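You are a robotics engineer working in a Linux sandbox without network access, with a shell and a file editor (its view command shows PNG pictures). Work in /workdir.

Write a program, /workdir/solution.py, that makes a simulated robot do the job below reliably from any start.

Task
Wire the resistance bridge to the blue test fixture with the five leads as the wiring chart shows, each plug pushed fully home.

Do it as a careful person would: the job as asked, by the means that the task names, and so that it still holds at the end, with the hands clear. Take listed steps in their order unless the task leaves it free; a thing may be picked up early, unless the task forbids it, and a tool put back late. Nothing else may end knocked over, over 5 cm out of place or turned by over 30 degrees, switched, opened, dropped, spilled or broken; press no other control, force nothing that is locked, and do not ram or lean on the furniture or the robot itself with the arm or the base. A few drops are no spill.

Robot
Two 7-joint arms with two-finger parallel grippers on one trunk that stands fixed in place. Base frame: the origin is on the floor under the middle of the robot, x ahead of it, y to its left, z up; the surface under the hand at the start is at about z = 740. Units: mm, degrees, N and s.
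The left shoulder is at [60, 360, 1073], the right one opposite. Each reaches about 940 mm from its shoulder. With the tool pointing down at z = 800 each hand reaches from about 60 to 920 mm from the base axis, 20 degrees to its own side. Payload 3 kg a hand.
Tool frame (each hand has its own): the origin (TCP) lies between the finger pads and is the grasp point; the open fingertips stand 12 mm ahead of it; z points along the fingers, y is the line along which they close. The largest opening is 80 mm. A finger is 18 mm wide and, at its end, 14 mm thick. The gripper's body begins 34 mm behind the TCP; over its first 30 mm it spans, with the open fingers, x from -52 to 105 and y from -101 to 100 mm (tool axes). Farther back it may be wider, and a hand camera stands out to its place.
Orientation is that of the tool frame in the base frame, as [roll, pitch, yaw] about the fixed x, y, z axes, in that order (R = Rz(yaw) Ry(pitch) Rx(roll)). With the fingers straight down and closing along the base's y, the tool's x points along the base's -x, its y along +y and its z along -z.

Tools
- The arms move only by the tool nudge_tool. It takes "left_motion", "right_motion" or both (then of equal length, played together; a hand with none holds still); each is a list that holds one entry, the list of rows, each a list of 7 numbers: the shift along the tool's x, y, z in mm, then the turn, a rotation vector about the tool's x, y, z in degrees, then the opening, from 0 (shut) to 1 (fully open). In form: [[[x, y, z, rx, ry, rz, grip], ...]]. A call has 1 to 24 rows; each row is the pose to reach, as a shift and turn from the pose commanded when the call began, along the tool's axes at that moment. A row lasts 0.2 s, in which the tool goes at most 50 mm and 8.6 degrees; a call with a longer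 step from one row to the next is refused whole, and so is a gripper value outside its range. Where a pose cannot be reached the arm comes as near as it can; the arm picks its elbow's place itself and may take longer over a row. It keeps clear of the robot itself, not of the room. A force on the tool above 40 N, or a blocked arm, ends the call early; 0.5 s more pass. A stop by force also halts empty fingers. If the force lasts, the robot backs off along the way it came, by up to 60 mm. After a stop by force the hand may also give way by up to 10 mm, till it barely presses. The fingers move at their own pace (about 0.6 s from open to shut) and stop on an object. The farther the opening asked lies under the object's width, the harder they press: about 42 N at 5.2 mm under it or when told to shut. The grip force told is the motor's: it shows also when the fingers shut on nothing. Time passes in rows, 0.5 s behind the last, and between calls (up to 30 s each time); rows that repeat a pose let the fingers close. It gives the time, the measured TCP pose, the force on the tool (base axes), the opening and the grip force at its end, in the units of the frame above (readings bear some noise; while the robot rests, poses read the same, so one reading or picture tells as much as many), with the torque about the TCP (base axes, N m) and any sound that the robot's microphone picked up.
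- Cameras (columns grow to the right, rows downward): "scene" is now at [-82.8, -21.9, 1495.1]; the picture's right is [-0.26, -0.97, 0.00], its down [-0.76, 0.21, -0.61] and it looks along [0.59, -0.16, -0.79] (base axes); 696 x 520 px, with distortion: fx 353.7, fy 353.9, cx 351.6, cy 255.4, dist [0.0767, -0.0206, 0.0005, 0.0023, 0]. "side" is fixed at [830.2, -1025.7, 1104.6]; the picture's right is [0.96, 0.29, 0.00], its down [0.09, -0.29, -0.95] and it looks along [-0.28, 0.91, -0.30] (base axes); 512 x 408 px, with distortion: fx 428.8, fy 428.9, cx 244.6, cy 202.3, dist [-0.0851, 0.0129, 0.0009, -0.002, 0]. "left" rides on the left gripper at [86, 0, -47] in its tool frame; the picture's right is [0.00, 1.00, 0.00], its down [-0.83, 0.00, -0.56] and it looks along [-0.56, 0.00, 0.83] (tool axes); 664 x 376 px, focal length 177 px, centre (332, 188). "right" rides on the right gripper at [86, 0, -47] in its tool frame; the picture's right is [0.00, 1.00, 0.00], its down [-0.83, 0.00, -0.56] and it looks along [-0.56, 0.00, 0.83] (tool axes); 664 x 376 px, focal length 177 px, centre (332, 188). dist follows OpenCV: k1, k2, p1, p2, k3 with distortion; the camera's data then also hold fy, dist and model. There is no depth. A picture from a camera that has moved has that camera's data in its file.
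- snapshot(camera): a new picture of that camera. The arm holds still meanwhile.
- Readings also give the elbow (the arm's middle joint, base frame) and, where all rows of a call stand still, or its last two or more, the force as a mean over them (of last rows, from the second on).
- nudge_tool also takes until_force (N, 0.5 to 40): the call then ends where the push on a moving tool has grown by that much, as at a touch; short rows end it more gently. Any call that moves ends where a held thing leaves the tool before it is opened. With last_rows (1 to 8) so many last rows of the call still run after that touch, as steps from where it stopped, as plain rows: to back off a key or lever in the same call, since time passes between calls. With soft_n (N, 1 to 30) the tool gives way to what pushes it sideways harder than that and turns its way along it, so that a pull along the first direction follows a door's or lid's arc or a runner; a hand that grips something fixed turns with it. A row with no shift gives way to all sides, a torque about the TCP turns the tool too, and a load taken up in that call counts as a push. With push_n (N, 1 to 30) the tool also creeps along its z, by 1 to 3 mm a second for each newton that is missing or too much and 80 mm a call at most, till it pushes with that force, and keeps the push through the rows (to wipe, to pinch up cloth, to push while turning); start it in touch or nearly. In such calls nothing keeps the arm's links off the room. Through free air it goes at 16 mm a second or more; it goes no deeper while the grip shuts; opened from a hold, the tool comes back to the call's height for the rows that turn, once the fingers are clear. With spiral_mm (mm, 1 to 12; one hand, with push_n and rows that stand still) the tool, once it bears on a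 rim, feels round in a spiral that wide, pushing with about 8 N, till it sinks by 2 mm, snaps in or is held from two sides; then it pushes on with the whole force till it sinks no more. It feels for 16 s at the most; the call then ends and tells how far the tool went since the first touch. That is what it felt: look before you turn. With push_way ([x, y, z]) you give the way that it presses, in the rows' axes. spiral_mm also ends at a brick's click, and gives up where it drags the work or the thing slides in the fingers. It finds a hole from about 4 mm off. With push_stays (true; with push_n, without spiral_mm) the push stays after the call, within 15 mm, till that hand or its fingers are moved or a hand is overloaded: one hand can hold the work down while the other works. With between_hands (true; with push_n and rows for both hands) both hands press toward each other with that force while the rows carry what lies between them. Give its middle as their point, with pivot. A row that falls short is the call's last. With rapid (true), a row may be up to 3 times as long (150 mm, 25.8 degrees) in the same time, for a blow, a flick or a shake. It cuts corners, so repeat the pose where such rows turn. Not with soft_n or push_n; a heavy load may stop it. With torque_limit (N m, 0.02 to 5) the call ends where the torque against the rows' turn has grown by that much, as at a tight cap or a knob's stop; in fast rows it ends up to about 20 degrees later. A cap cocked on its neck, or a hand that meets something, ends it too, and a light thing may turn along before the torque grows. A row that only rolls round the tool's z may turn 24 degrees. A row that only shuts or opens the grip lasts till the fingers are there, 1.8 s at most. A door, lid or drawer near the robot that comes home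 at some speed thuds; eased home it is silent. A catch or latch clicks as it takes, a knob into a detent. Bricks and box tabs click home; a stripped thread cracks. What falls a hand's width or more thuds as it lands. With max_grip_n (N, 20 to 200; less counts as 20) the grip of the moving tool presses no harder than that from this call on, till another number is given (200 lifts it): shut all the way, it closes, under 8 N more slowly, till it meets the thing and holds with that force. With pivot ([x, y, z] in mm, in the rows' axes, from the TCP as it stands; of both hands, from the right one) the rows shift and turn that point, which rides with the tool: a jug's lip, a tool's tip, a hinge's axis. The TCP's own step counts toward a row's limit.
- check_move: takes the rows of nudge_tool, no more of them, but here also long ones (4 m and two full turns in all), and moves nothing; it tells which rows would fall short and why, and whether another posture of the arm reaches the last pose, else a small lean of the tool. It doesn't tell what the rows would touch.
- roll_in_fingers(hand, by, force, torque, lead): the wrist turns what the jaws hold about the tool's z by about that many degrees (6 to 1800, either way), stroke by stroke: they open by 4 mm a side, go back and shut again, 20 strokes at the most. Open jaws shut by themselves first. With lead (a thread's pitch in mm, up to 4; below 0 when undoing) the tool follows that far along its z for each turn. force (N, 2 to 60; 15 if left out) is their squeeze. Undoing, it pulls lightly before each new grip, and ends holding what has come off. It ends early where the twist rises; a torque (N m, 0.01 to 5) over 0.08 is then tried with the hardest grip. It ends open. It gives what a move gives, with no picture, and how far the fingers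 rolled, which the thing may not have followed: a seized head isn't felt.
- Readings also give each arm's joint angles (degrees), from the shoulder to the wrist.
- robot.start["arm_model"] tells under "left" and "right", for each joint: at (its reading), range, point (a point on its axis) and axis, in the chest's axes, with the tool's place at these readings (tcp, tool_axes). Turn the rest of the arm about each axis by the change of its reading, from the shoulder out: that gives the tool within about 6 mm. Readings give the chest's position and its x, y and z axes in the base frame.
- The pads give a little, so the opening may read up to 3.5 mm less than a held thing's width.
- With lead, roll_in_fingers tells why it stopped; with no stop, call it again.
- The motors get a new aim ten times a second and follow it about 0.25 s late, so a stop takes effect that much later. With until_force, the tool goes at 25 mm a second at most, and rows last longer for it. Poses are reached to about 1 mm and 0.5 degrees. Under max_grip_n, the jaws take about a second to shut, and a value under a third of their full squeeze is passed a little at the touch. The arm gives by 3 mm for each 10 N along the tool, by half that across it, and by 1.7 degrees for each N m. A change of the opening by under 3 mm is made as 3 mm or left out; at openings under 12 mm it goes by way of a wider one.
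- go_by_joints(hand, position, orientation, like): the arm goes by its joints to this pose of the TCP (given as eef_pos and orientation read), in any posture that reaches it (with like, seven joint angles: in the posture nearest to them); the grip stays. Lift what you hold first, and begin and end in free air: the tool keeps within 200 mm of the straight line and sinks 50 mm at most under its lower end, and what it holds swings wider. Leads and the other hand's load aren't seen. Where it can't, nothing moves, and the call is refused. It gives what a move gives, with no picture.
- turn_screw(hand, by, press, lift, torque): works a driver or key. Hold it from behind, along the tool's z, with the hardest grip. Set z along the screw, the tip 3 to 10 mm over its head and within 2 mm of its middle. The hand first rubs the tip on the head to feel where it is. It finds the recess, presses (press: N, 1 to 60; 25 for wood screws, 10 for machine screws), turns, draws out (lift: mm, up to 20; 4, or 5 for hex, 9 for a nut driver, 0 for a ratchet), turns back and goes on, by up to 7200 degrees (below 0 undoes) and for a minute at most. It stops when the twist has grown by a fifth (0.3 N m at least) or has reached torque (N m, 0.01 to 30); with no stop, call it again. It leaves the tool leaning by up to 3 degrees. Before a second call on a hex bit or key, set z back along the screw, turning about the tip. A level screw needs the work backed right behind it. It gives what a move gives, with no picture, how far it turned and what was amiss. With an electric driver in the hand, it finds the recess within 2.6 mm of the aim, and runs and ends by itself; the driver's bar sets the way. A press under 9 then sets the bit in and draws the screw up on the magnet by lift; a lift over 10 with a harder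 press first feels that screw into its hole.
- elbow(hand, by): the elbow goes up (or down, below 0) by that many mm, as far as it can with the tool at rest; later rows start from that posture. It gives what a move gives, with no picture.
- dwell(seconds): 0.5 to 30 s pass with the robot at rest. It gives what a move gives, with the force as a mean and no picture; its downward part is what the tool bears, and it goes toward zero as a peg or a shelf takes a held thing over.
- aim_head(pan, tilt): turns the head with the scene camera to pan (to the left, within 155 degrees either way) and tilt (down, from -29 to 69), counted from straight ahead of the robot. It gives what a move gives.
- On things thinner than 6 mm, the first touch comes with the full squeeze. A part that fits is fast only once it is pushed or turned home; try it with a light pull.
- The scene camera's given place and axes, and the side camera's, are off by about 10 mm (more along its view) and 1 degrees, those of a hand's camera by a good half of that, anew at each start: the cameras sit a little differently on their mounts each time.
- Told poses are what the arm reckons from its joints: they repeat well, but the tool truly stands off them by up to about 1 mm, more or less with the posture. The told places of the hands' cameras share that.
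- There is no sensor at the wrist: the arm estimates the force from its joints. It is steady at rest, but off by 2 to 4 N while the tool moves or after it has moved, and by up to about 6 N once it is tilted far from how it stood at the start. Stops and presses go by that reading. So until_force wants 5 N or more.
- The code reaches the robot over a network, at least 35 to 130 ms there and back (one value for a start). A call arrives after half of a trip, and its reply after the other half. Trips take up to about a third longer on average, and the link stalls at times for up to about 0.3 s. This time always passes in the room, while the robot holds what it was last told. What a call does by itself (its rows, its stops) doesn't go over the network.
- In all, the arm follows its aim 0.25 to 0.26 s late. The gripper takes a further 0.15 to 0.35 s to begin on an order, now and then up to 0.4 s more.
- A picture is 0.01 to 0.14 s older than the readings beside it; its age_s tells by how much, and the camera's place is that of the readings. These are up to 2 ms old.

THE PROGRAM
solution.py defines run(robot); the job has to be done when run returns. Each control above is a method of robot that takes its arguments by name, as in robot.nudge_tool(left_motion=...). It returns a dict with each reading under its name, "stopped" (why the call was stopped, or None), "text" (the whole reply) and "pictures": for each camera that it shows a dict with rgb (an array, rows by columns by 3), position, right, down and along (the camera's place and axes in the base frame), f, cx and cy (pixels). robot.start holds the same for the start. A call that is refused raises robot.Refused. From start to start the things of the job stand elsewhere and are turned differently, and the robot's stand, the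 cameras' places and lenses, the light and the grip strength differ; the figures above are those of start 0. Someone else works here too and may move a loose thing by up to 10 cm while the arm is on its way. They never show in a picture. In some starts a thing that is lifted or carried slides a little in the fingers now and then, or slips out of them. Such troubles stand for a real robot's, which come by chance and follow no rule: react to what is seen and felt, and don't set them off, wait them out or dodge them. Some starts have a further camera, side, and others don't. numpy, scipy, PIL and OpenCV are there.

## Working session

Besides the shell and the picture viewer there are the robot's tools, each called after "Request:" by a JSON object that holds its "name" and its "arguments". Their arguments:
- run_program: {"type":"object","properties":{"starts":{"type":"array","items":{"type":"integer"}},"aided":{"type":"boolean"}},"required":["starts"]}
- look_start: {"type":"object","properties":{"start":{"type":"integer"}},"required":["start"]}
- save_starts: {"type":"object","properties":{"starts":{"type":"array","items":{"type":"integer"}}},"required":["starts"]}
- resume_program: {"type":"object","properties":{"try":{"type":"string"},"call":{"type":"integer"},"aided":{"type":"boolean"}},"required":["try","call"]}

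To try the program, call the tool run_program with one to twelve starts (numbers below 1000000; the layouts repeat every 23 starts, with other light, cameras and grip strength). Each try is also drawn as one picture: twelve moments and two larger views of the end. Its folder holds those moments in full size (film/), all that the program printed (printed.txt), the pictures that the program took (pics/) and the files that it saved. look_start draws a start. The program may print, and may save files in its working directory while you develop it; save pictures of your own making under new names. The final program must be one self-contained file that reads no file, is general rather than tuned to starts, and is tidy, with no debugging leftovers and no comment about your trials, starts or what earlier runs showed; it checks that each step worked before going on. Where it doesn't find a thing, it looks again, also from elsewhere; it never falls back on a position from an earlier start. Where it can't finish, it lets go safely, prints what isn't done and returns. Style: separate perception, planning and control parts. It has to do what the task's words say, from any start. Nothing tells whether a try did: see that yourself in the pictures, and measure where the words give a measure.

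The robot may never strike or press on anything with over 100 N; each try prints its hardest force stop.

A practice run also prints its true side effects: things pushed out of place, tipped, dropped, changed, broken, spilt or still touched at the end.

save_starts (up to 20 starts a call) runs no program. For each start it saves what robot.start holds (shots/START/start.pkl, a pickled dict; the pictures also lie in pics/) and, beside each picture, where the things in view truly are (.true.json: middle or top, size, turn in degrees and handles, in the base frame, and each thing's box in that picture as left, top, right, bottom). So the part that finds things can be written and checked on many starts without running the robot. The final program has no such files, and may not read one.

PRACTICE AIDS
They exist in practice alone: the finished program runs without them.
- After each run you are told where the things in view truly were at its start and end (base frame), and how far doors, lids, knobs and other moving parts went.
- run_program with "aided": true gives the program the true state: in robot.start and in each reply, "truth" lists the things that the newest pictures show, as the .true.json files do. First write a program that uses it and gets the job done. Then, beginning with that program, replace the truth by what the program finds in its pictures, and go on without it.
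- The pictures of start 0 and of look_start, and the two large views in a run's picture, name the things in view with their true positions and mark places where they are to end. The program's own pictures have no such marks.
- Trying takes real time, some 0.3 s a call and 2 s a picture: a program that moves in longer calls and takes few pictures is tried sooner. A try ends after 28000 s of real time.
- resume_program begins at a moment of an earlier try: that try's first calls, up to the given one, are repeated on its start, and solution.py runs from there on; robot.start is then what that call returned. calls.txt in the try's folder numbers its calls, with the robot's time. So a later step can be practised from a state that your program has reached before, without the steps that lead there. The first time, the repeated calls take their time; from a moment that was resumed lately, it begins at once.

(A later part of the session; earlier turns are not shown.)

```bash
cd /workdir && ls && cat mk.sh dbg.py dbg2.py && wc -l src/*.py solution.py
```

```text
aid.py
base.py
cal.pkl
dbg.py
dbg2.py
e1.py
e2.py
e3.py
e4.py
e5.py
e6.py
e7.py
kin.py
lib.py
mk.sh
mont.py
pics
runs
shots
solution.py
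src
start0
t1.py
t10.py
t11.py
t12.py
t13.py
t14.py
t15.py
t16.py
t17.py
t18.py
t19.py
t2.py
t3.py
t4.py
t5.py
t6.py
t7.py
t8.py
t9.py
tl.py
truthlib.py
v
views.py
#!/bin/bash
cat src/[a-y]_*.py dbg.py "$@" > solution.py

# ---- development helpers ----
import pickle,time,sys
LOG=open('log.txt','w')
def log(*a):
    with np.printoptions(precision=1,suppress=True,linewidth=200): print(*a,file=LOG,flush=True)
def truth(r):
    T=r.get('truth',[]); return T['things'] if isinstance(T,dict) else T
def true_plugs(robot,col,cams=('scene',)):
    T=[]
    for c in cams:
        try: T+=[t for t in truth(robot.snapshot(camera=c)) if t not in T]
        except Exception as e: pass
    P=[t for t in T if t['name']==col+' banana plug']; L=[t for t in T if t['name']==col+' test lead']
    out=[]
    for t in P:
        c=np.array(t['centre']); hd=t.get('yaw',0)+90
        if L:
            e=min(np.array(L[0]['corners']),key=lambda e:np.linalg.norm(e-c))
            if direction(hd)@(c-e)<0: hd+=180
        out.append((c,wrap(hd),t.get('tilt')))
    out.sort(key=lambda a:a[0]@direction(-45))
    return out
PICS=[]
def _picture(self):
    r=self.robot.snapshot(camera=self.side); p=r['pictures'][self.side]
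    PICS.append(dict(truth=truth(r),opening=self.opening,t=self.reply['time_s'],by=[sys._getframe(k).f_code.co_name for k in (2,3)],pic={k:(cv2.imencode('.png',v)[1] if k=='rgb' else v) for k,v in p.items()}))
    with open('pics.pkl','ab') as f: pickle.dump(PICS[-1],f)
    return p
Arm.picture=_picture
# ---- development wrappers ----
_survey=Scout.survey
def survey(self):
    _survey(self); pickle.dump((self.mount.turn,self.mount.shift,[(p.middle,p.heading) for p in self.bench.panels],self.bench.white,len(PICS)),open('cal.pkl','wb'))
    log('mount',self.mount.turn,self.mount.shift,[(p.middle,round(float(p.heading),1)) for p in self.bench.panels])
Scout.survey=survey
_work_on=Job.work_on
def work_on(self,end):
    log('#',len(PICS),'call',CALLS[0],end=None) if 0 else LOG.write('#p%d c%d '%(len(PICS),CALLS[0])); return _work_on(self,end)
Job.work_on=work_on
CALLS=[0]
_run=run
class Counted:
    def __init__(s,r): s.r=r
    def __getattr__(s,k):
        v=getattr(s.r,k)
        if k in('start','Refused'): return v
        def f(**kw): CALLS[0]+=1; return v(**kw)
        return f
def run(robot):
    t=time.time(); _run(Counted(robot)); log('END wall %.0f'%(time.time()-t))
   173 src/a_geometry.py
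   172 src/b_sockets.py
   205 src/c_leads.py
   129 src/d_print.py
   212 src/h_plan.py
    86 src/m_arm.py
   101 src/n_scout.py
   148 src/p_hand.py
   153 src/q_job.py
  1430 solution.py
  2809 total
```

```bash
cd /workdir && cat src/a_geometry.py src/m_arm.py src/p_hand.py src/q_job.py
```

```text
"""Wires the resistance bridge to the test fixture as the wiring chart shows.

The right hand does the work with its own camera.  Lengths are in mm, angles
in degrees, and all places are in the robot's base frame.
"""
import itertools
from dataclasses import dataclass, field

import cv2
import numpy as np
from scipy import ndimage
from scipy.optimize import least_squares
from scipy.spatial import cKDTree
from scipy.spatial.transform import Rotation

# =============================================================================
# The things, and geometry
# =============================================================================

COLOURS = ("red", "yellow", "green", "blue", "black")
NOMINAL_TABLE = 740.0
SOCKET_HEIGHT = 40.0
SOCKET_PITCH = 42.0
SOCKET_RADIUS = 8.0
BRIDGE, FIXTURE = 0, 1
PLUG_RADIUS = 6.5
PIN_TIP, BODY_FRONT, BODY_BACK, PLUG_END = 28.5, 10.5, -17.5, -28.5   # along a plug, from its middle
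WRIST_MIDDLE = 55.0
UP = np.array([0.0, 0.0, 1.0])


class Unfinished(Exception):
    """The job can't be carried on."""


def unit(vector):
    vector = np.asarray(vector, float)
    return vector / np.linalg.norm(vector)


def direction(heading):
    return np.array([np.cos(np.radians(heading)), np.sin(np.radians(heading)), 0.0])


def heading_of(vector):
    return np.degrees(np.arctan2(vector[1], vector[0]))


def wrap(angle):
    return (angle + 180.0) % 360.0 - 180.0


def unwound(heading):
    """A heading as it lies within the range of the wrist."""
    return WRIST_MIDDLE + wrap(heading - WRIST_MIDDLE)


def turned(rotation_vector):
    return Rotation.from_rotvec(rotation_vector, degrees=True).as_matrix()


def hand_axes(heading, lean):
    """Tool axes with the camera behind and the fingers leaning towards the heading."""
    ahead, angle = direction(heading), np.radians(lean)
    z = ahead * np.sin(angle) - UP * np.cos(angle)
    x = -ahead * np.cos(angle) - UP * np.sin(angle)
    return np.column_stack([x, np.cross(z, x), z])


@dataclass
class Pose:
    """A place of the TCP, with the heading and lean of hand_axes."""
    position: np.ndarray
    heading: float
    lean: float

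    @property
    def axes(self):
        return hand_axes(self.heading, self.lean)

    def shifted(self, shift):
        return Pose(self.position + shift, self.heading, self.lean)

    def at_height(self, height):
        return self.shifted((height - self.position[2]) * UP)

    def towards(self, other, share):
        return Pose(self.position + share * (other.position - self.position),
                    self.heading + share * (other.heading - self.heading),
                    self.lean + share * (other.lean - self.lean))


@dataclass
class Panel:
    """A row of five sockets: its middle, and the heading that leads into them."""
    middle: np.ndarray
    heading: float

    @property
    def inward(self):
        return direction(self.heading)

    @property
    def right(self):
        return direction(self.heading - 90.0)

    def socket(self, index):
        return self.middle + (index - 2) * SOCKET_PITCH * self.right

    def point(self, right, inward, height):
        """A place given from the foot of the middle socket."""
        return self.middle + right * self.right + inward * self.inward + (height - SOCKET_HEIGHT) * UP

    def local(self, points):
        axes = np.column_stack([self.right, self.inward, UP])
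        return (np.asarray(points) - self.middle) @ axes + SOCKET_HEIGHT * UP


@dataclass
class Block:
    """An upright box, given by its limits in a panel's frame."""
    frame: Panel
    low: tuple
    high: tuple

    def distance(self, points):
        """Distance of points from the box, below 0 inside it."""
        local = self.frame.local(points)
        beyond = np.maximum(self.low - local, local - self.high)
        return np.linalg.norm(np.maximum(beyond, 0), axis=-1) + np.minimum(beyond.max(axis=-1), 0)

    def hides(self, eye, points):
        """Whether the box stands between the eye and each point."""
        start = self.frame.local(eye)
        rays = self.frame.local(points) - start + 1e-6
        near, far = (self.low - start) / rays, (self.high - start) / rays
        entry, leave = np.minimum(near, far).max(axis=-1), np.maximum(near, far).min(axis=-1)
        return (entry < leave) & (entry < 1) & (leave > 0)


@dataclass
class Plug:
    """A loose plug: its middle, the heading of its pin, and how well it was seen."""
    colour: str
    middle: np.ndarray
    heading: float
    score: float = 0.0

    def along(self, distance):
        return self.middle + distance * direction(self.heading)


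@dataclass
class Bench:
    """What is known of the work place.  The frame is the bridge's front as first found."""
    frame: Panel
    panels: list
    white: np.ndarray = field(default_factory=lambda: np.ones(3))
    plugged: dict = field(default_factory=dict)

    @property
    def table(self):
        return self.frame.middle[2] - SOCKET_HEIGHT

    def boxes(self):
        return [Block(self.panels[BRIDGE], (-113, 0, 0), (113, 150, 105)),
                Block(self.panels[FIXTURE], (-116, 0, 0), (116, 150, 82))]

    def seated_plugs(self):
        return [Block(self.panels[number], ((index - 2) * SOCKET_PITCH - 7, -42, SOCKET_HEIGHT - 7),
                      ((index - 2) * SOCKET_PITCH + 7, 0, SOCKET_HEIGHT + 7))
                for number, index in self.plugged]


# =============================================================================
# Control: one arm
# =============================================================================

class Arm:
    """Moves one arm through poses, and keeps its latest readings."""

    MAX_ROWS = 24
    FULL_OPENING = 80.0

    def __init__(self, robot, side):
        self.robot, self.side = robot, side
        self.reply = robot.start
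        self.opening = self.FULL_OPENING
        self.snapped = False

    def reading(self, name):
        return np.array(self.reply[f"{self.side}_{name}"], float)

    @property
    def position(self):
        return self.reading("eef_pos")

    @property
    def width(self):
        return float(self.reading("width"))

    @property
    def force(self):
        return self.reading("ft_force")

    @property
    def axes(self):
        return Rotation.from_euler("xyz", self.reading("orientation"), degrees=True).as_matrix()

    @property
    def pose(self):
        axes = self.axes
        heading = unwound(heading_of(axes[:, 1]) - 90.0)
        return Pose(self.position, heading, np.degrees(np.arctan2(-axes[2, 0], -axes[2, 2])))

    def rows_to(self, poses):
        position, axes = self.position, self.axes
        return [[*map(float, (pose.position - position) @ axes),
                 *map(float, Rotation.from_matrix(axes.T @ pose.axes).as_rotvec(degrees=True)),
                 self.opening / self.FULL_OPENING] for pose in poses]

    def play(self, rows, **options):
        self.reply = self.robot.nudge_tool(**{f"{self.side}_motion": [rows]}, **options)
        self.snapped |= "snap" in str(self.reply.get("heard"))
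        return self.reply["stopped"] is None

    def nudge(self, shift, rows=2, **options):
        """Shifts the commanded pose, which under load is not the measured one."""
        row = [*map(float, shift @ self.axes), 0.0, 0.0, 0.0, self.opening / self.FULL_OPENING]
        return self.play([row] * rows, **options)

    def go(self, *targets, step=35.0, turn=7.0, **options):
        """Moves through the poses, by at most step mm and turn degrees a row; False if stopped."""
        path, last = [], self.pose
        for target in targets:
            angle = np.hypot(target.heading - last.heading, target.lean - last.lean)
            count = int(max(np.linalg.norm(target.position - last.position) / step, angle / turn)) + 1
            path += [last.towards(target, (k + 1) / count) for k in range(count)]
            last = target
        calls = -(-len(path) // self.MAX_ROWS)
        for part in np.array_split(np.arange(len(path)), calls):
            if not self.play(self.rows_to([path[k] for k in part]), **options):
                return False
        return True

    def settle(self, target, tolerance=0.6):
        """Corrects the pose until it is within the tolerance."""
        for _ in range(3):
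            if np.linalg.norm(self.position - target.position) < tolerance:
                break
            self.go(target)

    def grip(self, opening):
        self.opening = opening
        self.nudge(np.zeros(3))

    def picture(self):
        return self.robot.snapshot(camera=self.side)["pictures"][self.side]


# =============================================================================
# Control: handling a lead
# =============================================================================

PLUG_WIDTHS = (9.5, 13.8)
TOUCH_FORCE, DRAG_FORCE, PUSH_FORCE = 7.0, 14.0, 33.0


class Mishap(Exception):
    """A step didn't work, and may be tried again."""


class Handler:
    """Carries out the planner's actions.  Each begins and ends at the travelling height."""

    def __init__(self, arm, scout):
        self.arm, self.scout, self.bench = arm, scout, scout.bench

    def raised(self, pose):
        return within_reach(pose.at_height(self.bench.table + TRAVEL_HEIGHT))

    def rise(self, **options):
        pose = self.arm.pose
        waypoints = [pose.shifted(40 * UP)] if pose.position[2] < self.bench.table + TRAVEL_HEIGHT - 50 else []
        return self.arm.go(*waypoints, self.raised(pose), step=20.0, **options)

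    def come_down(self, pose):
        """Brings the fingertips down on the table, or on what lies there."""
        hover = pose.shifted(16 * UP)
        if not self.arm.go(self.raised(pose), pose.shifted(45 * UP), hover, step=30.0):
            raise Mishap("the way down is blocked")
        self.arm.settle(hover)
        reached = self.arm.pose
        if np.linalg.norm(reached.position - hover.position) > 2.5 or abs(reached.heading - pose.heading) > 4:
            raise Mishap("the place is out of reach")
        self.arm.go(pose.shifted(-3 * UP), step=2.0, until_force=TOUCH_FORCE)
        log('    down', self.arm.position - pose.position, self.arm.force, self.arm.reply['stopped'])

    def release(self):
        self.arm.grip(RELEASE_OPENING)
        self.rise()

    def take(self, action):
        """Shuts the fingers on a lead; gives the pose in which they did."""
        self.arm.opening = action.opening
        self.come_down(action.pose)
        self.arm.grip(0.0)
        log('    took', self.arm.width, self.arm.position - action.pose.position)
        return self.arm.pose

    def lay(self, pose):
        """Sets down what the fingers hold."""
        if self.arm.go(self.raised(pose), pose.shifted(12 * UP), step=20.0):
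            self.arm.go(pose, step=3.0, until_force=TOUCH_FORCE)
        self.release()

    def shift(self, action):
        start = self.take(action)
        if self.arm.width < 0.5:
            raise Mishap("the fingers shut on nothing")
        lifted = [start.shifted(40 * UP), self.raised(start), self.raised(action.end)]
        if not self.arm.go(*lifted, step=5.0, until_force=DRAG_FORCE):
            log('    shift stopped', self.arm.reply['stopped'], self.arm.force)
            raise Mishap("the lead is caught, or has slipped")
        self.lay(action.end)

    def rake(self, action):
        self.arm.opening = action.opening
        self.come_down(action.pose)
        end = action.end.at_height(self.arm.position[2] + 0.6)
        free = self.arm.go(end, step=5.0, until_force=DRAG_FORCE)
        log('    raked', self.arm.position - end.position, self.arm.force, self.arm.reply['stopped'])
        self.arm.nudge(3 * unit(action.pose.position - action.end.position) + 3 * UP)
        self.rise()
        if not free:
            raise Mishap("the lead is caught")

    def check_hold(self):
        if not PLUG_WIDTHS[0] < self.arm.width < PLUG_WIDTHS[1]:
            raise Mishap("no single plug is between the fingers")

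    def insert(self, action, colour, box, index):
        """Takes a plug to its socket and pushes it home."""
        arm, taken = self.arm, self.take(action)
        self.check_hold()
        above_plug = taken.position[2] - self.bench.table - PLUG_RADIUS

        def at_depth(depth):
            panel = self.bench.panels[box]
            return Pose(panel.socket(index) + (depth - PIN_TIP - action.behind) * panel.inward + above_plug * UP,
                        unwound(panel.heading), action.pose.lean)

        front, lifted = self.raised(at_depth(-45)), self.raised(taken)
        moved = arm.go(taken.shifted(40 * UP), lifted, Pose(lifted.position, front.heading, front.lean), front,
                       step=25.0)
        self.check_hold()
        if not moved:
            raise Mishap("the lead is caught")
        view = self.scout.view()
        if held_colour(view, self.bench, arm.pose) != colour:
            self.lay(taken)
            raise Mishap("another plug is between the fingers")
        if not self.scout.follow(view, box):
            self.scout.seated(box)
        arm.go(self.raised(at_depth(-30)), at_depth(-25).shifted(20 * UP), at_depth(-9), step=20.0)
        self.check_hold()
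        home = any(self.enter(at_depth, offset) for offset in (0.0, 4.0, -4.0)) and self.push_home(at_depth)
        if not home:
            arm.go(at_depth(-20), step=6.0)
            self.check_hold()
            self.rise()
            self.lay(taken)
            raise Mishap("the plug didn't go home")
        arm.grip(RELEASE_OPENING)
        arm.go(at_depth(HOME_DEPTH).shifted(25 * UP), self.raised(at_depth(0)), step=20.0)

    def depth(self, at_depth):
        mouth = at_depth(0.0)
        return (self.arm.position - mouth.position) @ direction(mouth.heading)

    def enter(self, at_depth, offset):
        """Feels the pin into the socket, aiming this much above it; whether it went in."""
        arm, before = self.arm, at_depth(-9).shifted(offset * UP)
        arm.settle(before)
        self.rest_force, arm.snapped = arm.force, False
        arm.go(at_depth(14).shifted(offset * UP), step=1.5, until_force=TOUCH_FORCE)
        log('    enter', offset, '%.1f' % self.depth(at_depth), arm.force - self.rest_force, arm.width, arm.snapped)
        if self.depth(at_depth) < 6 and arm.width > PLUG_WIDTHS[0]:
            arm.nudge(np.zeros(3), rows=4, push_n=11.0, spiral_mm=5.0,
                      push_way=[*map(float, direction(before.heading) @ arm.axes)])
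            log('    spiral', '%.1f' % self.depth(at_depth), arm.position - at_depth(self.depth(at_depth)).position, arm.reply['stopped'], arm.snapped)
        self.check_hold()
        if self.depth(at_depth) < 6:
            arm.nudge(-10 * direction(before.heading))
            return False
        return True

    def push_home(self, at_depth):
        """Pushes in short steps till the plug snaps in, then takes the push off; whether it snapped."""
        arm, inward, push = self.arm, direction(at_depth(0).heading), 0.0
        while not arm.snapped and push < PUSH_FORCE and self.depth(at_depth) < HOME_DEPTH + 8:
            if not arm.nudge(1.5 * inward):
                break
            push = (self.rest_force - arm.force) @ inward
            log('      push %.1f %.1f' % (self.depth(at_depth), push), arm.snapped)
        arm.nudge(-max(push - 4, 0) * 0.2 * inward)
        return arm.snapped

# =============================================================================
# Control: the job
# =============================================================================

PARKED = Pose(np.array([180.0, 650.0, 1100.0]), 0.0, 0.0)
MAX_ROUNDS, MAX_SETBACKS = 60, 10
EASY = 2.0


@dataclass
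class End:
    """One end of a lead, the socket that it is for, and how it has gone so far."""
    colour: str
    box: int
    index: int
    place: np.ndarray = None
    setbacks: int = 0
    failures: list = field(default_factory=list)

    def __str__(self):
        return f"the {self.colour} lead to socket {self.index + 1} of the {('bridge', 'fixture')[self.box]}"


class Job:
    """Works through the ends of the leads, looking again before each action."""

    def __init__(self, robot):
        self.robot, self.arm = robot, Arm(robot, "right")
        self.scout = Scout(self.arm)
        self.bench = self.handler = None
        self.ends = []

    def prepare(self):
        Arm(self.robot, "left").go(PARKED)
        self.arm.opening = RELEASE_OPENING
        self.scout.survey()
        self.bench, self.handler = self.scout.bench, Handler(self.arm, self.scout)
        self.ends = [End(*end) for end in working_order(self.scout.chart())]
        self.find_ends(self.scout.overview())

    def is_done(self, end):
        return (end.box, end.index) in self.bench.plugged

    def partner(self, end):
        return next(other for other in self.ends if other.colour == end.colour and other is not end)

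    def find_ends(self, top):
        """Gives each open end its loose plug, the left one to the bridge; returns these by (colour, box)."""
        found, frame = {}, self.bench.frame
        for colour in COLOURS:
            boxes = sorted(end.box for end in self.ends if end.colour == colour and not self.is_done(end))
            plugs = find_plugs(top, colour, 5) if boxes else []
            plugs = likeliest_ends(top, [plug for plug in plugs if plug.score > PLAIN_PLUG[colour] - 0.1], len(boxes))
            plugs.sort(key=lambda plug: frame.local(plug.middle)[0])
            if len(plugs) == 1 and len(boxes) == 2 and frame.local(plugs[0].middle)[0] > 130:
                boxes = [FIXTURE]
            found.update({(colour, box): plug for box, plug in zip(boxes, plugs)})
        for end in self.ends:
            plug = found.get((end.colour, end.box))
            end.place = plug.middle if plug else None
        return found

    def plan(self, end):
        """Looks at the end's plug, and at the whole table if it can't simply be taken."""
        near = None
        if end.place is not None:
            top, near = self.scout.close_up(end.colour, end.place)
            action = near and Planner(self.bench, top, end.colour, end.box, end.failures).insertion(near, EASY)
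            if action:
                return action
        top = self.scout.overview()
        found = self.find_ends(top)
        plug = found.get((end.colour, end.box))
        if plug and near and np.linalg.norm(plug.middle - near.middle) < 8:
            plug = near
        elif plug:
            plug = self.scout.close_up(end.colour, plug.middle)[1]
        other = self.partner(end)
        if self.is_done(other):
            panel = self.bench.panels[other.box]
            start = Plug(end.colour, panel.point((other.index - 2) * SOCKET_PITCH, -25, PLUG_RADIUS), panel.heading)
        else:
            start = found.get((other.colour, other.box))
        cable = trace_cable(top, plug) if plug else start and cable_end(top, start)
        if cable is None:
            return None
        log('   plug', plug and (self.bench.frame.local(plug.middle)[:2], int(plug.heading), '%.2f' % plug.score))
        return Planner(self.bench, top, end.colour, end.box, end.failures).best(plug, cable, 9.0 + 2 * end.setbacks)

    def work_on(self, end):
        """One action for this end; False if nothing can be done for it just now."""
        log(end, 't=%.0f' % self.arm.reply['time_s'])
        action = self.plan(end)
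        if action is None:
            end.setbacks += 1
            return False
        log('  ', action.kind, '%.1f beh %d hd %d lean %d op %d' % (action.cost, action.behind, action.pose.heading, action.pose.lean, action.opening), self.bench.frame.local(action.pose.position)[:2], action.end and (self.bench.frame.local(action.end.position)[:2], int(action.end.heading)))
        try:
            if action.kind == INSERT:
                self.handler.insert(action, end.colour, end.box, end.index)
                self.bench.plugged[end.box, end.index] = end.colour
            else:
                (self.handler.shift if action.kind == SHIFT else self.handler.rake)(action)
                end.place = end.place if end.place is None else end.place + action.end.position - action.pose.position
                end.setbacks += 0.5
        except Mishap as mishap:
            print(f"{end}: {mishap}")
            log('   MISHAP', mishap)
            self.handler.release()
            end.failures.append(action.pose)
            end.setbacks += 1
        return True

    def inspect(self):
        """Looks at both panels, and forgets the plugs that are no longer in their sockets."""
        for box in (FIXTURE, BRIDGE):
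            colours = self.scout.seated(box)
            log('inspect', box, colours)
            for index, colour in enumerate(colours):
                if colour is None:
                    self.bench.plugged.pop((box, index), None)

    def open_ends(self):
        return [end for end in self.ends if not self.is_done(end)]

    def work(self):
        self.prepare()
        for _ in range(MAX_ROUNDS):
            if not self.open_ends():
                self.inspect()
            hopeful = [end for end in self.open_ends() if end.setbacks < MAX_SETBACKS]
            if not hopeful:
                break
            any(self.work_on(end) for end in hopeful)

    def leave(self):
        """Lets go, and takes the hand up out of the way."""
        self.arm.grip(RELEASE_OPENING)
        if self.handler:
            self.handler.rise()
            self.arm.go(Pose(self.bench.frame.point(130, -220, 300), unwound(self.bench.frame.heading), 0.0))


def run(robot):
    job = Job(robot)
    try:
        job.work()
    except (Unfinished, robot.Refused) as reason:
        print(f"Not done: {reason}")
    job.leave()
    for end in job.open_ends():
        print(f"Not done: {end}")
```

```bash
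cd /workdir && cat src/h_plan.py src/n_scout.py
```

```text
# =============================================================================
# Planning: room and reach
# =============================================================================

SHOULDER = np.array([60.0, -360.0, 1073.0])
ARM_SPAN, WRIST_OFFSET, HAND_LENGTH = 708.0, 88.0, 210.0
TRAVEL_HEIGHT = 122.0
RELEASE_OPENING = 24.0
FINGER_THICKNESS = 14.0
HOME_DEPTH = 16.5

# The parts of the hand, each an outline in the tool's (x, z) with a half width along y.
HAND_PARTS = (
    ([(-32, -100), (-32, -64), (-26, -34), (26, -34), (32, -64), (32, -100)], 101),
    ([(-25, -44), (-52, -44), (-52, -82)], 16),
    ([(25, -88), (69, -58), (86, -47), (106, -64), (87, -80)], 22),
    ([(-52, -190), (-52, -90), (52, -90), (52, -190)], 52),
)
HAND_POINTS = np.array([(x, y, z) for outline, half in HAND_PARTS for a, b in zip(outline, outline[1:])
                        for x, z in np.linspace(a, b, int(np.hypot(*np.subtract(a, b)) / 10) + 2)
                        for y in np.linspace(-half, half, half // 6 + 2)])


def finger_points(opening):
    return np.array([(x, side * (opening / 2 + share * (FINGER_THICKNESS + 0.45 * (12 - z))), z)
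                     for x in (-9, 9) for z in (12, 0, -12, -24) for side in (-1, 1) for share in (0, 0.5, 1)])


def touch_height(lean):
    """The TCP's height over the table when the fingertips touch it."""
    return 12.0 * np.cos(np.radians(lean)) + 9.0 * abs(np.sin(np.radians(lean)))


def spare_reach(pose):
    """How much further the arm could stretch in this pose."""
    z = pose.axes[:, 2]
    span = pose.position - HAND_LENGTH * z - SHOULDER
    return ARM_SPAN - np.hypot(np.linalg.norm(np.cross(span, z)) - WRIST_OFFSET, span @ z)


def has_room(bench, pose, opening, margin=2.5):
    """Whether the hand can come down to this pose without meeting a box, a seated plug or the table."""
    if min(spare_reach(pose), spare_reach(pose.shifted(40 * UP)) + 5) < margin - 2.5:
        return False
    body = pose.position + HAND_POINTS @ pose.axes.T
    if body[:, 2].min() < bench.table + 7.5:
        return False
    points = np.concatenate([body, pose.position + finger_points(opening) @ pose.axes.T])
    points = points[points[:, 2] < bench.table + 110 + margin]
    return (all(box.distance(points).min() > margin for box in bench.boxes())
            and all(plug.distance(points).min() > margin - 2 for plug in bench.seated_plugs()))


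def within_reach(pose):
    """The pose, drawn towards the shoulder as far as the arm needs."""
    while spare_reach(pose) < 0:
        pose = pose.shifted(5.0 * unit((SHOULDER - pose.position) * [1, 1, 0]))
    return pose


# =============================================================================
# Planning: what to do with a lead
# =============================================================================

INSERT, SHIFT, RAKE = "insert", "shift", "rake"
INSERT_LEANS = {BRIDGE: (26.0,), FIXTURE: (26.0, 17.0, 9.0)}
LANDING_AREA = ((-165.0, -225.0), (440.0, -100.0))


@dataclass
class Action:
    """Fingers come down at a pose.  They then insert the plug, or shift or rake the lead to the end pose."""
    kind: str
    pose: Pose
    opening: float
    cost: float
    behind: float = 0.0
    end: Pose = None


class Planner:
    """Finds the best next action for one end of a lead.

    A plug that can't be taken as its socket needs is first brought into the open: the lead is
    lifted there by any part that the fingers can get at, or raked there with the fingertips.
    """

    def __init__(self, bench, top, colour, box, failures):
        self.bench, self.top, self.box, self.failures = bench, top, box, failures
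        self.clutter = lead_clutter(top, colour)

    def on_table(self, place, heading, lean):
        return Pose(np.array([*place[:2], self.bench.table + touch_height(lean)]), unwound(heading), lean)

    def crowding(self, places, headings, along, half_width):
        """The area of other leads in rectangles at these places, in units of a finger on a cable."""
        ahead, aside = (grid.ravel() for grid in np.meshgrid(np.arange(along[0], along[1] + 0.1, 2.0),
                                                             np.arange(-half_width, half_width + 0.1, 2.0)))
        angles = np.radians(np.atleast_1d(headings))[:, None]
        offsets = np.stack([ahead * np.cos(angles) - aside * np.sin(angles),
                            ahead * np.sin(angles) + aside * np.cos(angles), 0 * angles * ahead], axis=-1)
        return self.top.value(self.clutter, np.reshape(places, (-1, 1, 3)) + offsets).sum(axis=1) * 4.0 / 90.0

    def grasp(self, kind, place, heading, skew, lean, thickness, play, cost, behind):
        """A grasp whose fingers turn the lead by the skew as they shut."""
        opening = (thickness + 17 * abs(np.sin(np.radians(skew)))) / np.cos(np.radians(skew)) + 2 * play
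        pose = self.on_table(place, heading + skew, lean)
        cost += abs(skew) / 30 + (skew / 30) ** 2 + self.awkwardness(pose)
        cost += 2.0 * self.crowding(pose.position, pose.heading, (-10, 12), opening / 2 + FINGER_THICKNESS + 1)[0]
        return Action(kind, pose, max(opening, 16.0), cost, behind)

    def awkwardness(self, pose):
        """The cost of a wrist near its stop, and of trying again what has failed."""
        repeats = sum(np.linalg.norm(pose.position - old.position) < 15 and abs(pose.heading - old.heading) < 8
                      and abs(pose.lean - old.lean) < 5 for old in self.failures)
        return 1.5 * repeats + max(0.0, abs(pose.heading - WRIST_MIDDLE) - 140) / 30

    def cheapest(self, actions, limit):
        for action in sorted(actions, key=lambda action: action.cost):
            if action.cost < limit and has_room(self.bench, action.pose, action.opening):
                yield action

    def insertion(self, plug, limit):
        """The best grasp from which the plug can go straight into its socket."""
        return next(self.cheapest([
            self.grasp(INSERT, plug.along(-behind), plug.heading, skew, lean, 2 * PLUG_RADIUS, play,
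                       abs(behind - 10) / 10 + (26 - lean) / 60 + (6 - play) / 8, behind)
            for behind in (10, 7, 13) for skew in range(-30, 31, 10) for lean in INSERT_LEANS[self.box]
            for play in (6, 3.5)], limit), None)

    @staticmethod
    def stations(plug, cable):
        """Places along the lead: place, heading towards its end, distance behind the plug, thickness."""
        if plug:
            yield plug.along(20), plug.heading, -20, 4.0
            for behind in (-5, 2, 10):
                yield plug.along(-behind), plug.heading, behind, 2 * PLUG_RADIUS
        for k in range(1, len(cable) - 1, 2):
            yield cable[k], heading_of(cable[k - 1] - cable[k + 1]), 10 * k - PLUG_END, 4.0

    def shift(self, plug, cable, limit):
        """The best way to lift the lead's end and lay it down in the open."""
        actions = [self.grasp(SHIFT, place, heading + flip, skew, lean, thickness, 4.5,
                              2.0 + abs(lean) / 60 + max(behind - 10, 0) / 40 + (thickness < 5), behind)
                   for place, heading, behind, thickness in self.stations(plug, cable)
                   for flip in (0, 180) for skew in range(-45, 46, 15)
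                   for lean in ((-46, -35, -24, -12, 0, 12, 26) if behind < 30 else (-25, 0, 20))]
        for action in itertools.islice(self.cheapest(actions, limit), 6):
            action.end, cost = self.landing(action, cable)
            if action.end and action.cost + cost < limit:
                action.cost += cost
                return action
        return None

    def landing(self, action, cable):
        """Where to set down a held lead so that its plug can then be taken, and at what cost."""
        grip, stub = action.pose, min(action.behind, 140.0)
        anchor = cable[min(int(action.behind / 10) + 20, len(cable) - 1)]
        flip = 180.0 * (direction(grip.heading) @ (grip.position - anchor) < 0)
        grid = np.array(list(itertools.product(*(np.arange(a, b + 1, 8.0) for a, b in zip(*LANDING_AREA)),
                                               (-20.0, 0.0, 20.0))))
        plugs = self.bench.frame.point(grid[:, :1], grid[:, 1:2], PLUG_RADIUS)
        headings = heading_of((plugs - anchor).T) + grid[:, 2]
        grips = plugs - stub * np.column_stack([np.cos(np.radians(headings)), np.sin(np.radians(headings)),
                                                np.zeros(len(grid))])
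        stretch = np.linalg.norm(grips - anchor, axis=1) - np.linalg.norm(grip.position - anchor)
        costs = ((stretch / 50) ** 2 + np.linalg.norm(grips - grip.position, axis=1) / 150 + abs(grid[:, 2]) / 50)
        near = np.argsort(costs)[:700]
        costs[near] += (0.5 * self.crowding(plugs[near], headings[near], (-24, 28), 12)
                        + 0.8 * self.crowding(plugs[near], headings[near], (-24, 6), 30))
        for k in near[np.argsort(costs[near])][:250]:
            end = self.on_table(grips[k], headings[k] + flip, grip.lean)
            later = self.on_table(plugs[k] - 10 * direction(headings[k]), headings[k], INSERT_LEANS[BRIDGE][0])
            if (abs(end.heading - grip.heading) < 100 and has_room(self.bench, end, RELEASE_OPENING)
                    and has_room(self.bench, later, RELEASE_OPENING, margin=12.0)):
                return end, costs[k]
        return None, np.inf

    def rake(self, plug, cable, limit):
        """The best stroke that draws the lead away from the boxes."""
        frame, actions = self.bench.frame, []
        for place, heading, behind, thickness in self.stations(plug, cable):
            for slant, (flip, lean), goal in itertools.product(range(-30, 31, 15), ((0, 26), (180, -46)),
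                                                               (-85, -110, -135)):
                way = direction(frame.heading + 180 + slant)
                across = abs(way @ direction(heading + 90))
                length = (frame.local(place)[1] - goal) / np.cos(np.radians(slant))
                if across < 0.7 or length < 35 or behind < -10:
                    continue
                gap = 3 + thickness * (0.5 + abs(lean) / 90) + 20 * np.sqrt(1 - across ** 2) / across
                pose = self.on_table(place - gap * way, frame.heading + slant + flip, lean)
                cost = (4.0 + abs(behind - 10) / 50 + abs(slant) / 40 + (goal + 135) / 50 + self.awkwardness(pose)
                        + 2.0 * self.crowding(pose.position, heading_of(way), (-8, 4), 22)[0]
                        + 0.4 * self.crowding(pose.position, heading_of(way), (0, gap + length + 6), 30)[0])
                actions.append(Action(RAKE, pose, 14.0, cost, behind, pose.shifted((gap + length) * way)))
        return next((action for action in self.cheapest(actions, limit) if all(
            has_room(self.bench, action.pose.towards(action.end, share), action.opening)
            for share in (0.25, 0.5, 1.0))), None)

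    def best(self, plug, cable, limit):
        """The cheapest action of any kind.  The plug is None if only its cable shows."""
        action = self.insertion(plug, limit) if plug else None
        for search in (self.shift, self.rake):
            action = search(plug, cable, action.cost if action else limit) or action
        return action


def working_order(wiring):
    """(colour, box, socket) from the inner sockets outwards, so no cable hangs before a free socket."""
    ends = [(colour, box, sockets[box]) for colour, sockets in wiring.items() for box in (BRIDGE, FIXTURE)]
    return sorted(ends, key=lambda end: (end[1], -end[2] if end[1] == BRIDGE else end[2]))

# =============================================================================
# Control: looking
# =============================================================================

CAMERA = np.array([86.0, 0.0, -47.0])
SEARCH_POSES = [Pose(np.array([x, y, NOMINAL_TABLE + 250.0]), heading, 20.0) for x, y, heading in (
    (450, -150, 20), (450, 0, 20), (400, -300, 45), (450, -150, -20), (400, 150, -10), (450, 100, 55))]
LABEL_HEIGHTS = ((49.5, 62.0), (49.0, 64.0))
PLAIN_MATCH = 0.45
PLAIN_PLUG = {colour: 0.62 if colour == "black" else 0.5 for colour in COLOURS}


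class Scout:
    """Takes the hand's camera round the bench and keeps what is known of it up to date."""

    def __init__(self, arm):
        self.arm, self.mount = arm, Mount()
        self.bench, self.faces = None, []

    def view(self):
        return View(self.arm.picture(), self.mount, self.arm.opening)

    def look(self, frame, place, turn, lean):
        """A picture with the camera at a place in a panel's frame."""
        heading = unwound(frame.heading + turn)
        self.arm.go(within_reach(Pose(frame.point(*place) - hand_axes(heading, lean) @ CAMERA, heading, lean)))
        return self.view()

    def look_down(self, right, inward):
        """A picture of the table around a place in the bench's frame."""
        return self.look(self.bench.frame, (right + 25, min(inward, -45), 185), 90, -10)

    def search(self):
        """Looks about till one picture shows both rows of sockets; gives the bridge's first."""
        for pose in SEARCH_POSES:
            self.arm.go(pose)
            for row in find_panels(self.view(), NOMINAL_TABLE):
                for right in (0, 130, -130):
                    view = self.look(row, (right, -200, 170), 0, 15)
                    panels = find_panels(view, NOMINAL_TABLE)
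                    if len(panels) == 2:
                        return view, sorted(panels, key=lambda panel: blueness(view, panel))
        raise Unfinished("the bridge and the fixture weren't found")

    def survey(self):
        """Measures the camera's mount and both panels."""
        first, panels = self.search()
        between = Panel((panels[0].middle + panels[1].middle) / 2, panels[BRIDGE].heading)
        views = [first, self.look(between, (10, -170, 150), -40, 10), self.look(between, (0, -130, 190), 0, -20),
                 self.look(between, (0, -160, 150), 45, 10)]
        fronts = [self.look(panel, (0, -140, 118), 0, 30) for panel in panels]
        for _ in range(3):
            self.mount, panels, misses = calibrate(views + fronts, panels, self.mount)
        if len(misses) < 20 or np.median(np.abs(misses)) > 0.8:
            raise Unfinished("the sockets couldn't be measured")
        self.bench = Bench(panels[BRIDGE], panels, mat_colour(views[2], between))
        self.faces = [Face(*seen) for seen in zip(fronts, panels, LABEL_HEIGHTS)]

    def chart(self):
        """Reads the wiring chart, from further places if need be."""
        for place in ((130, -40, 380), (70, -60, 400), (190, -60, 400), (130, -120, 330)):
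            wiring = read_chart(self.look(self.bench.frame, place, 0, 36), self.bench, self.faces)
            if wiring:
                return wiring
        raise Unfinished("the wiring chart couldn't be read")

    def follow(self, view, box):
        """Notes where a box now stands if a picture shows that it has moved; False if it doesn't show the box."""
        known, face = self.bench.panels[box], self.faces[box]
        score, panel = face.locate(view, known, 8)
        if score < PLAIN_MATCH:
            score, panel = face.locate(view, known, 110)
        aside, inward, _ = known.local(panel.middle)
        log('    follow', box, '%.2f' % score, known.local(panel.middle)[:2], '%.1f' % (panel.heading - known.heading))
        if score >= PLAIN_MATCH and (abs(aside) > 2.5 or abs(inward) > 6 or abs(panel.heading - known.heading) > 4):
            self.bench.panels[box] = panel
        return score >= PLAIN_MATCH

    def overview(self):
        """The whole strip of table in front of the boxes."""
        rights = sorted((-130, 60, 250, 440), reverse=self.bench.frame.local(self.arm.position)[0] > 150)
        return TopView([self.look_down(right, -110) for right in rights], self.bench, (-230, -290), (560, 90), 1.25)

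    def close_up(self, colour, place):
        """The table around a place, and the plug of this colour that lies there, if any."""
        for _ in range(2):
            right, inward, _ = self.bench.frame.local(place)
            top = TopView([self.look_down(right, inward)], self.bench,
                          (right - 125, max(inward - 125, -300)), (right + 125, inward + 125), 1.0)
            plug = next((plug for plug in find_plugs(top, colour, 1) if plug.score > PLAIN_PLUG[colour]), None)
            if plug is None or np.linalg.norm((plug.middle - place)[:2]) < 50:
                break
            place = plug.middle
        return top, plug

    def seated(self, box):
        """The colour of the plug in each socket of a box, or None."""
        view = self.look(self.bench.panels[box], (0, -165, 165), 0, 20)
        self.follow(view, box)
        return [seated_colour(view, self.bench, box, index) for index in range(5)]
```

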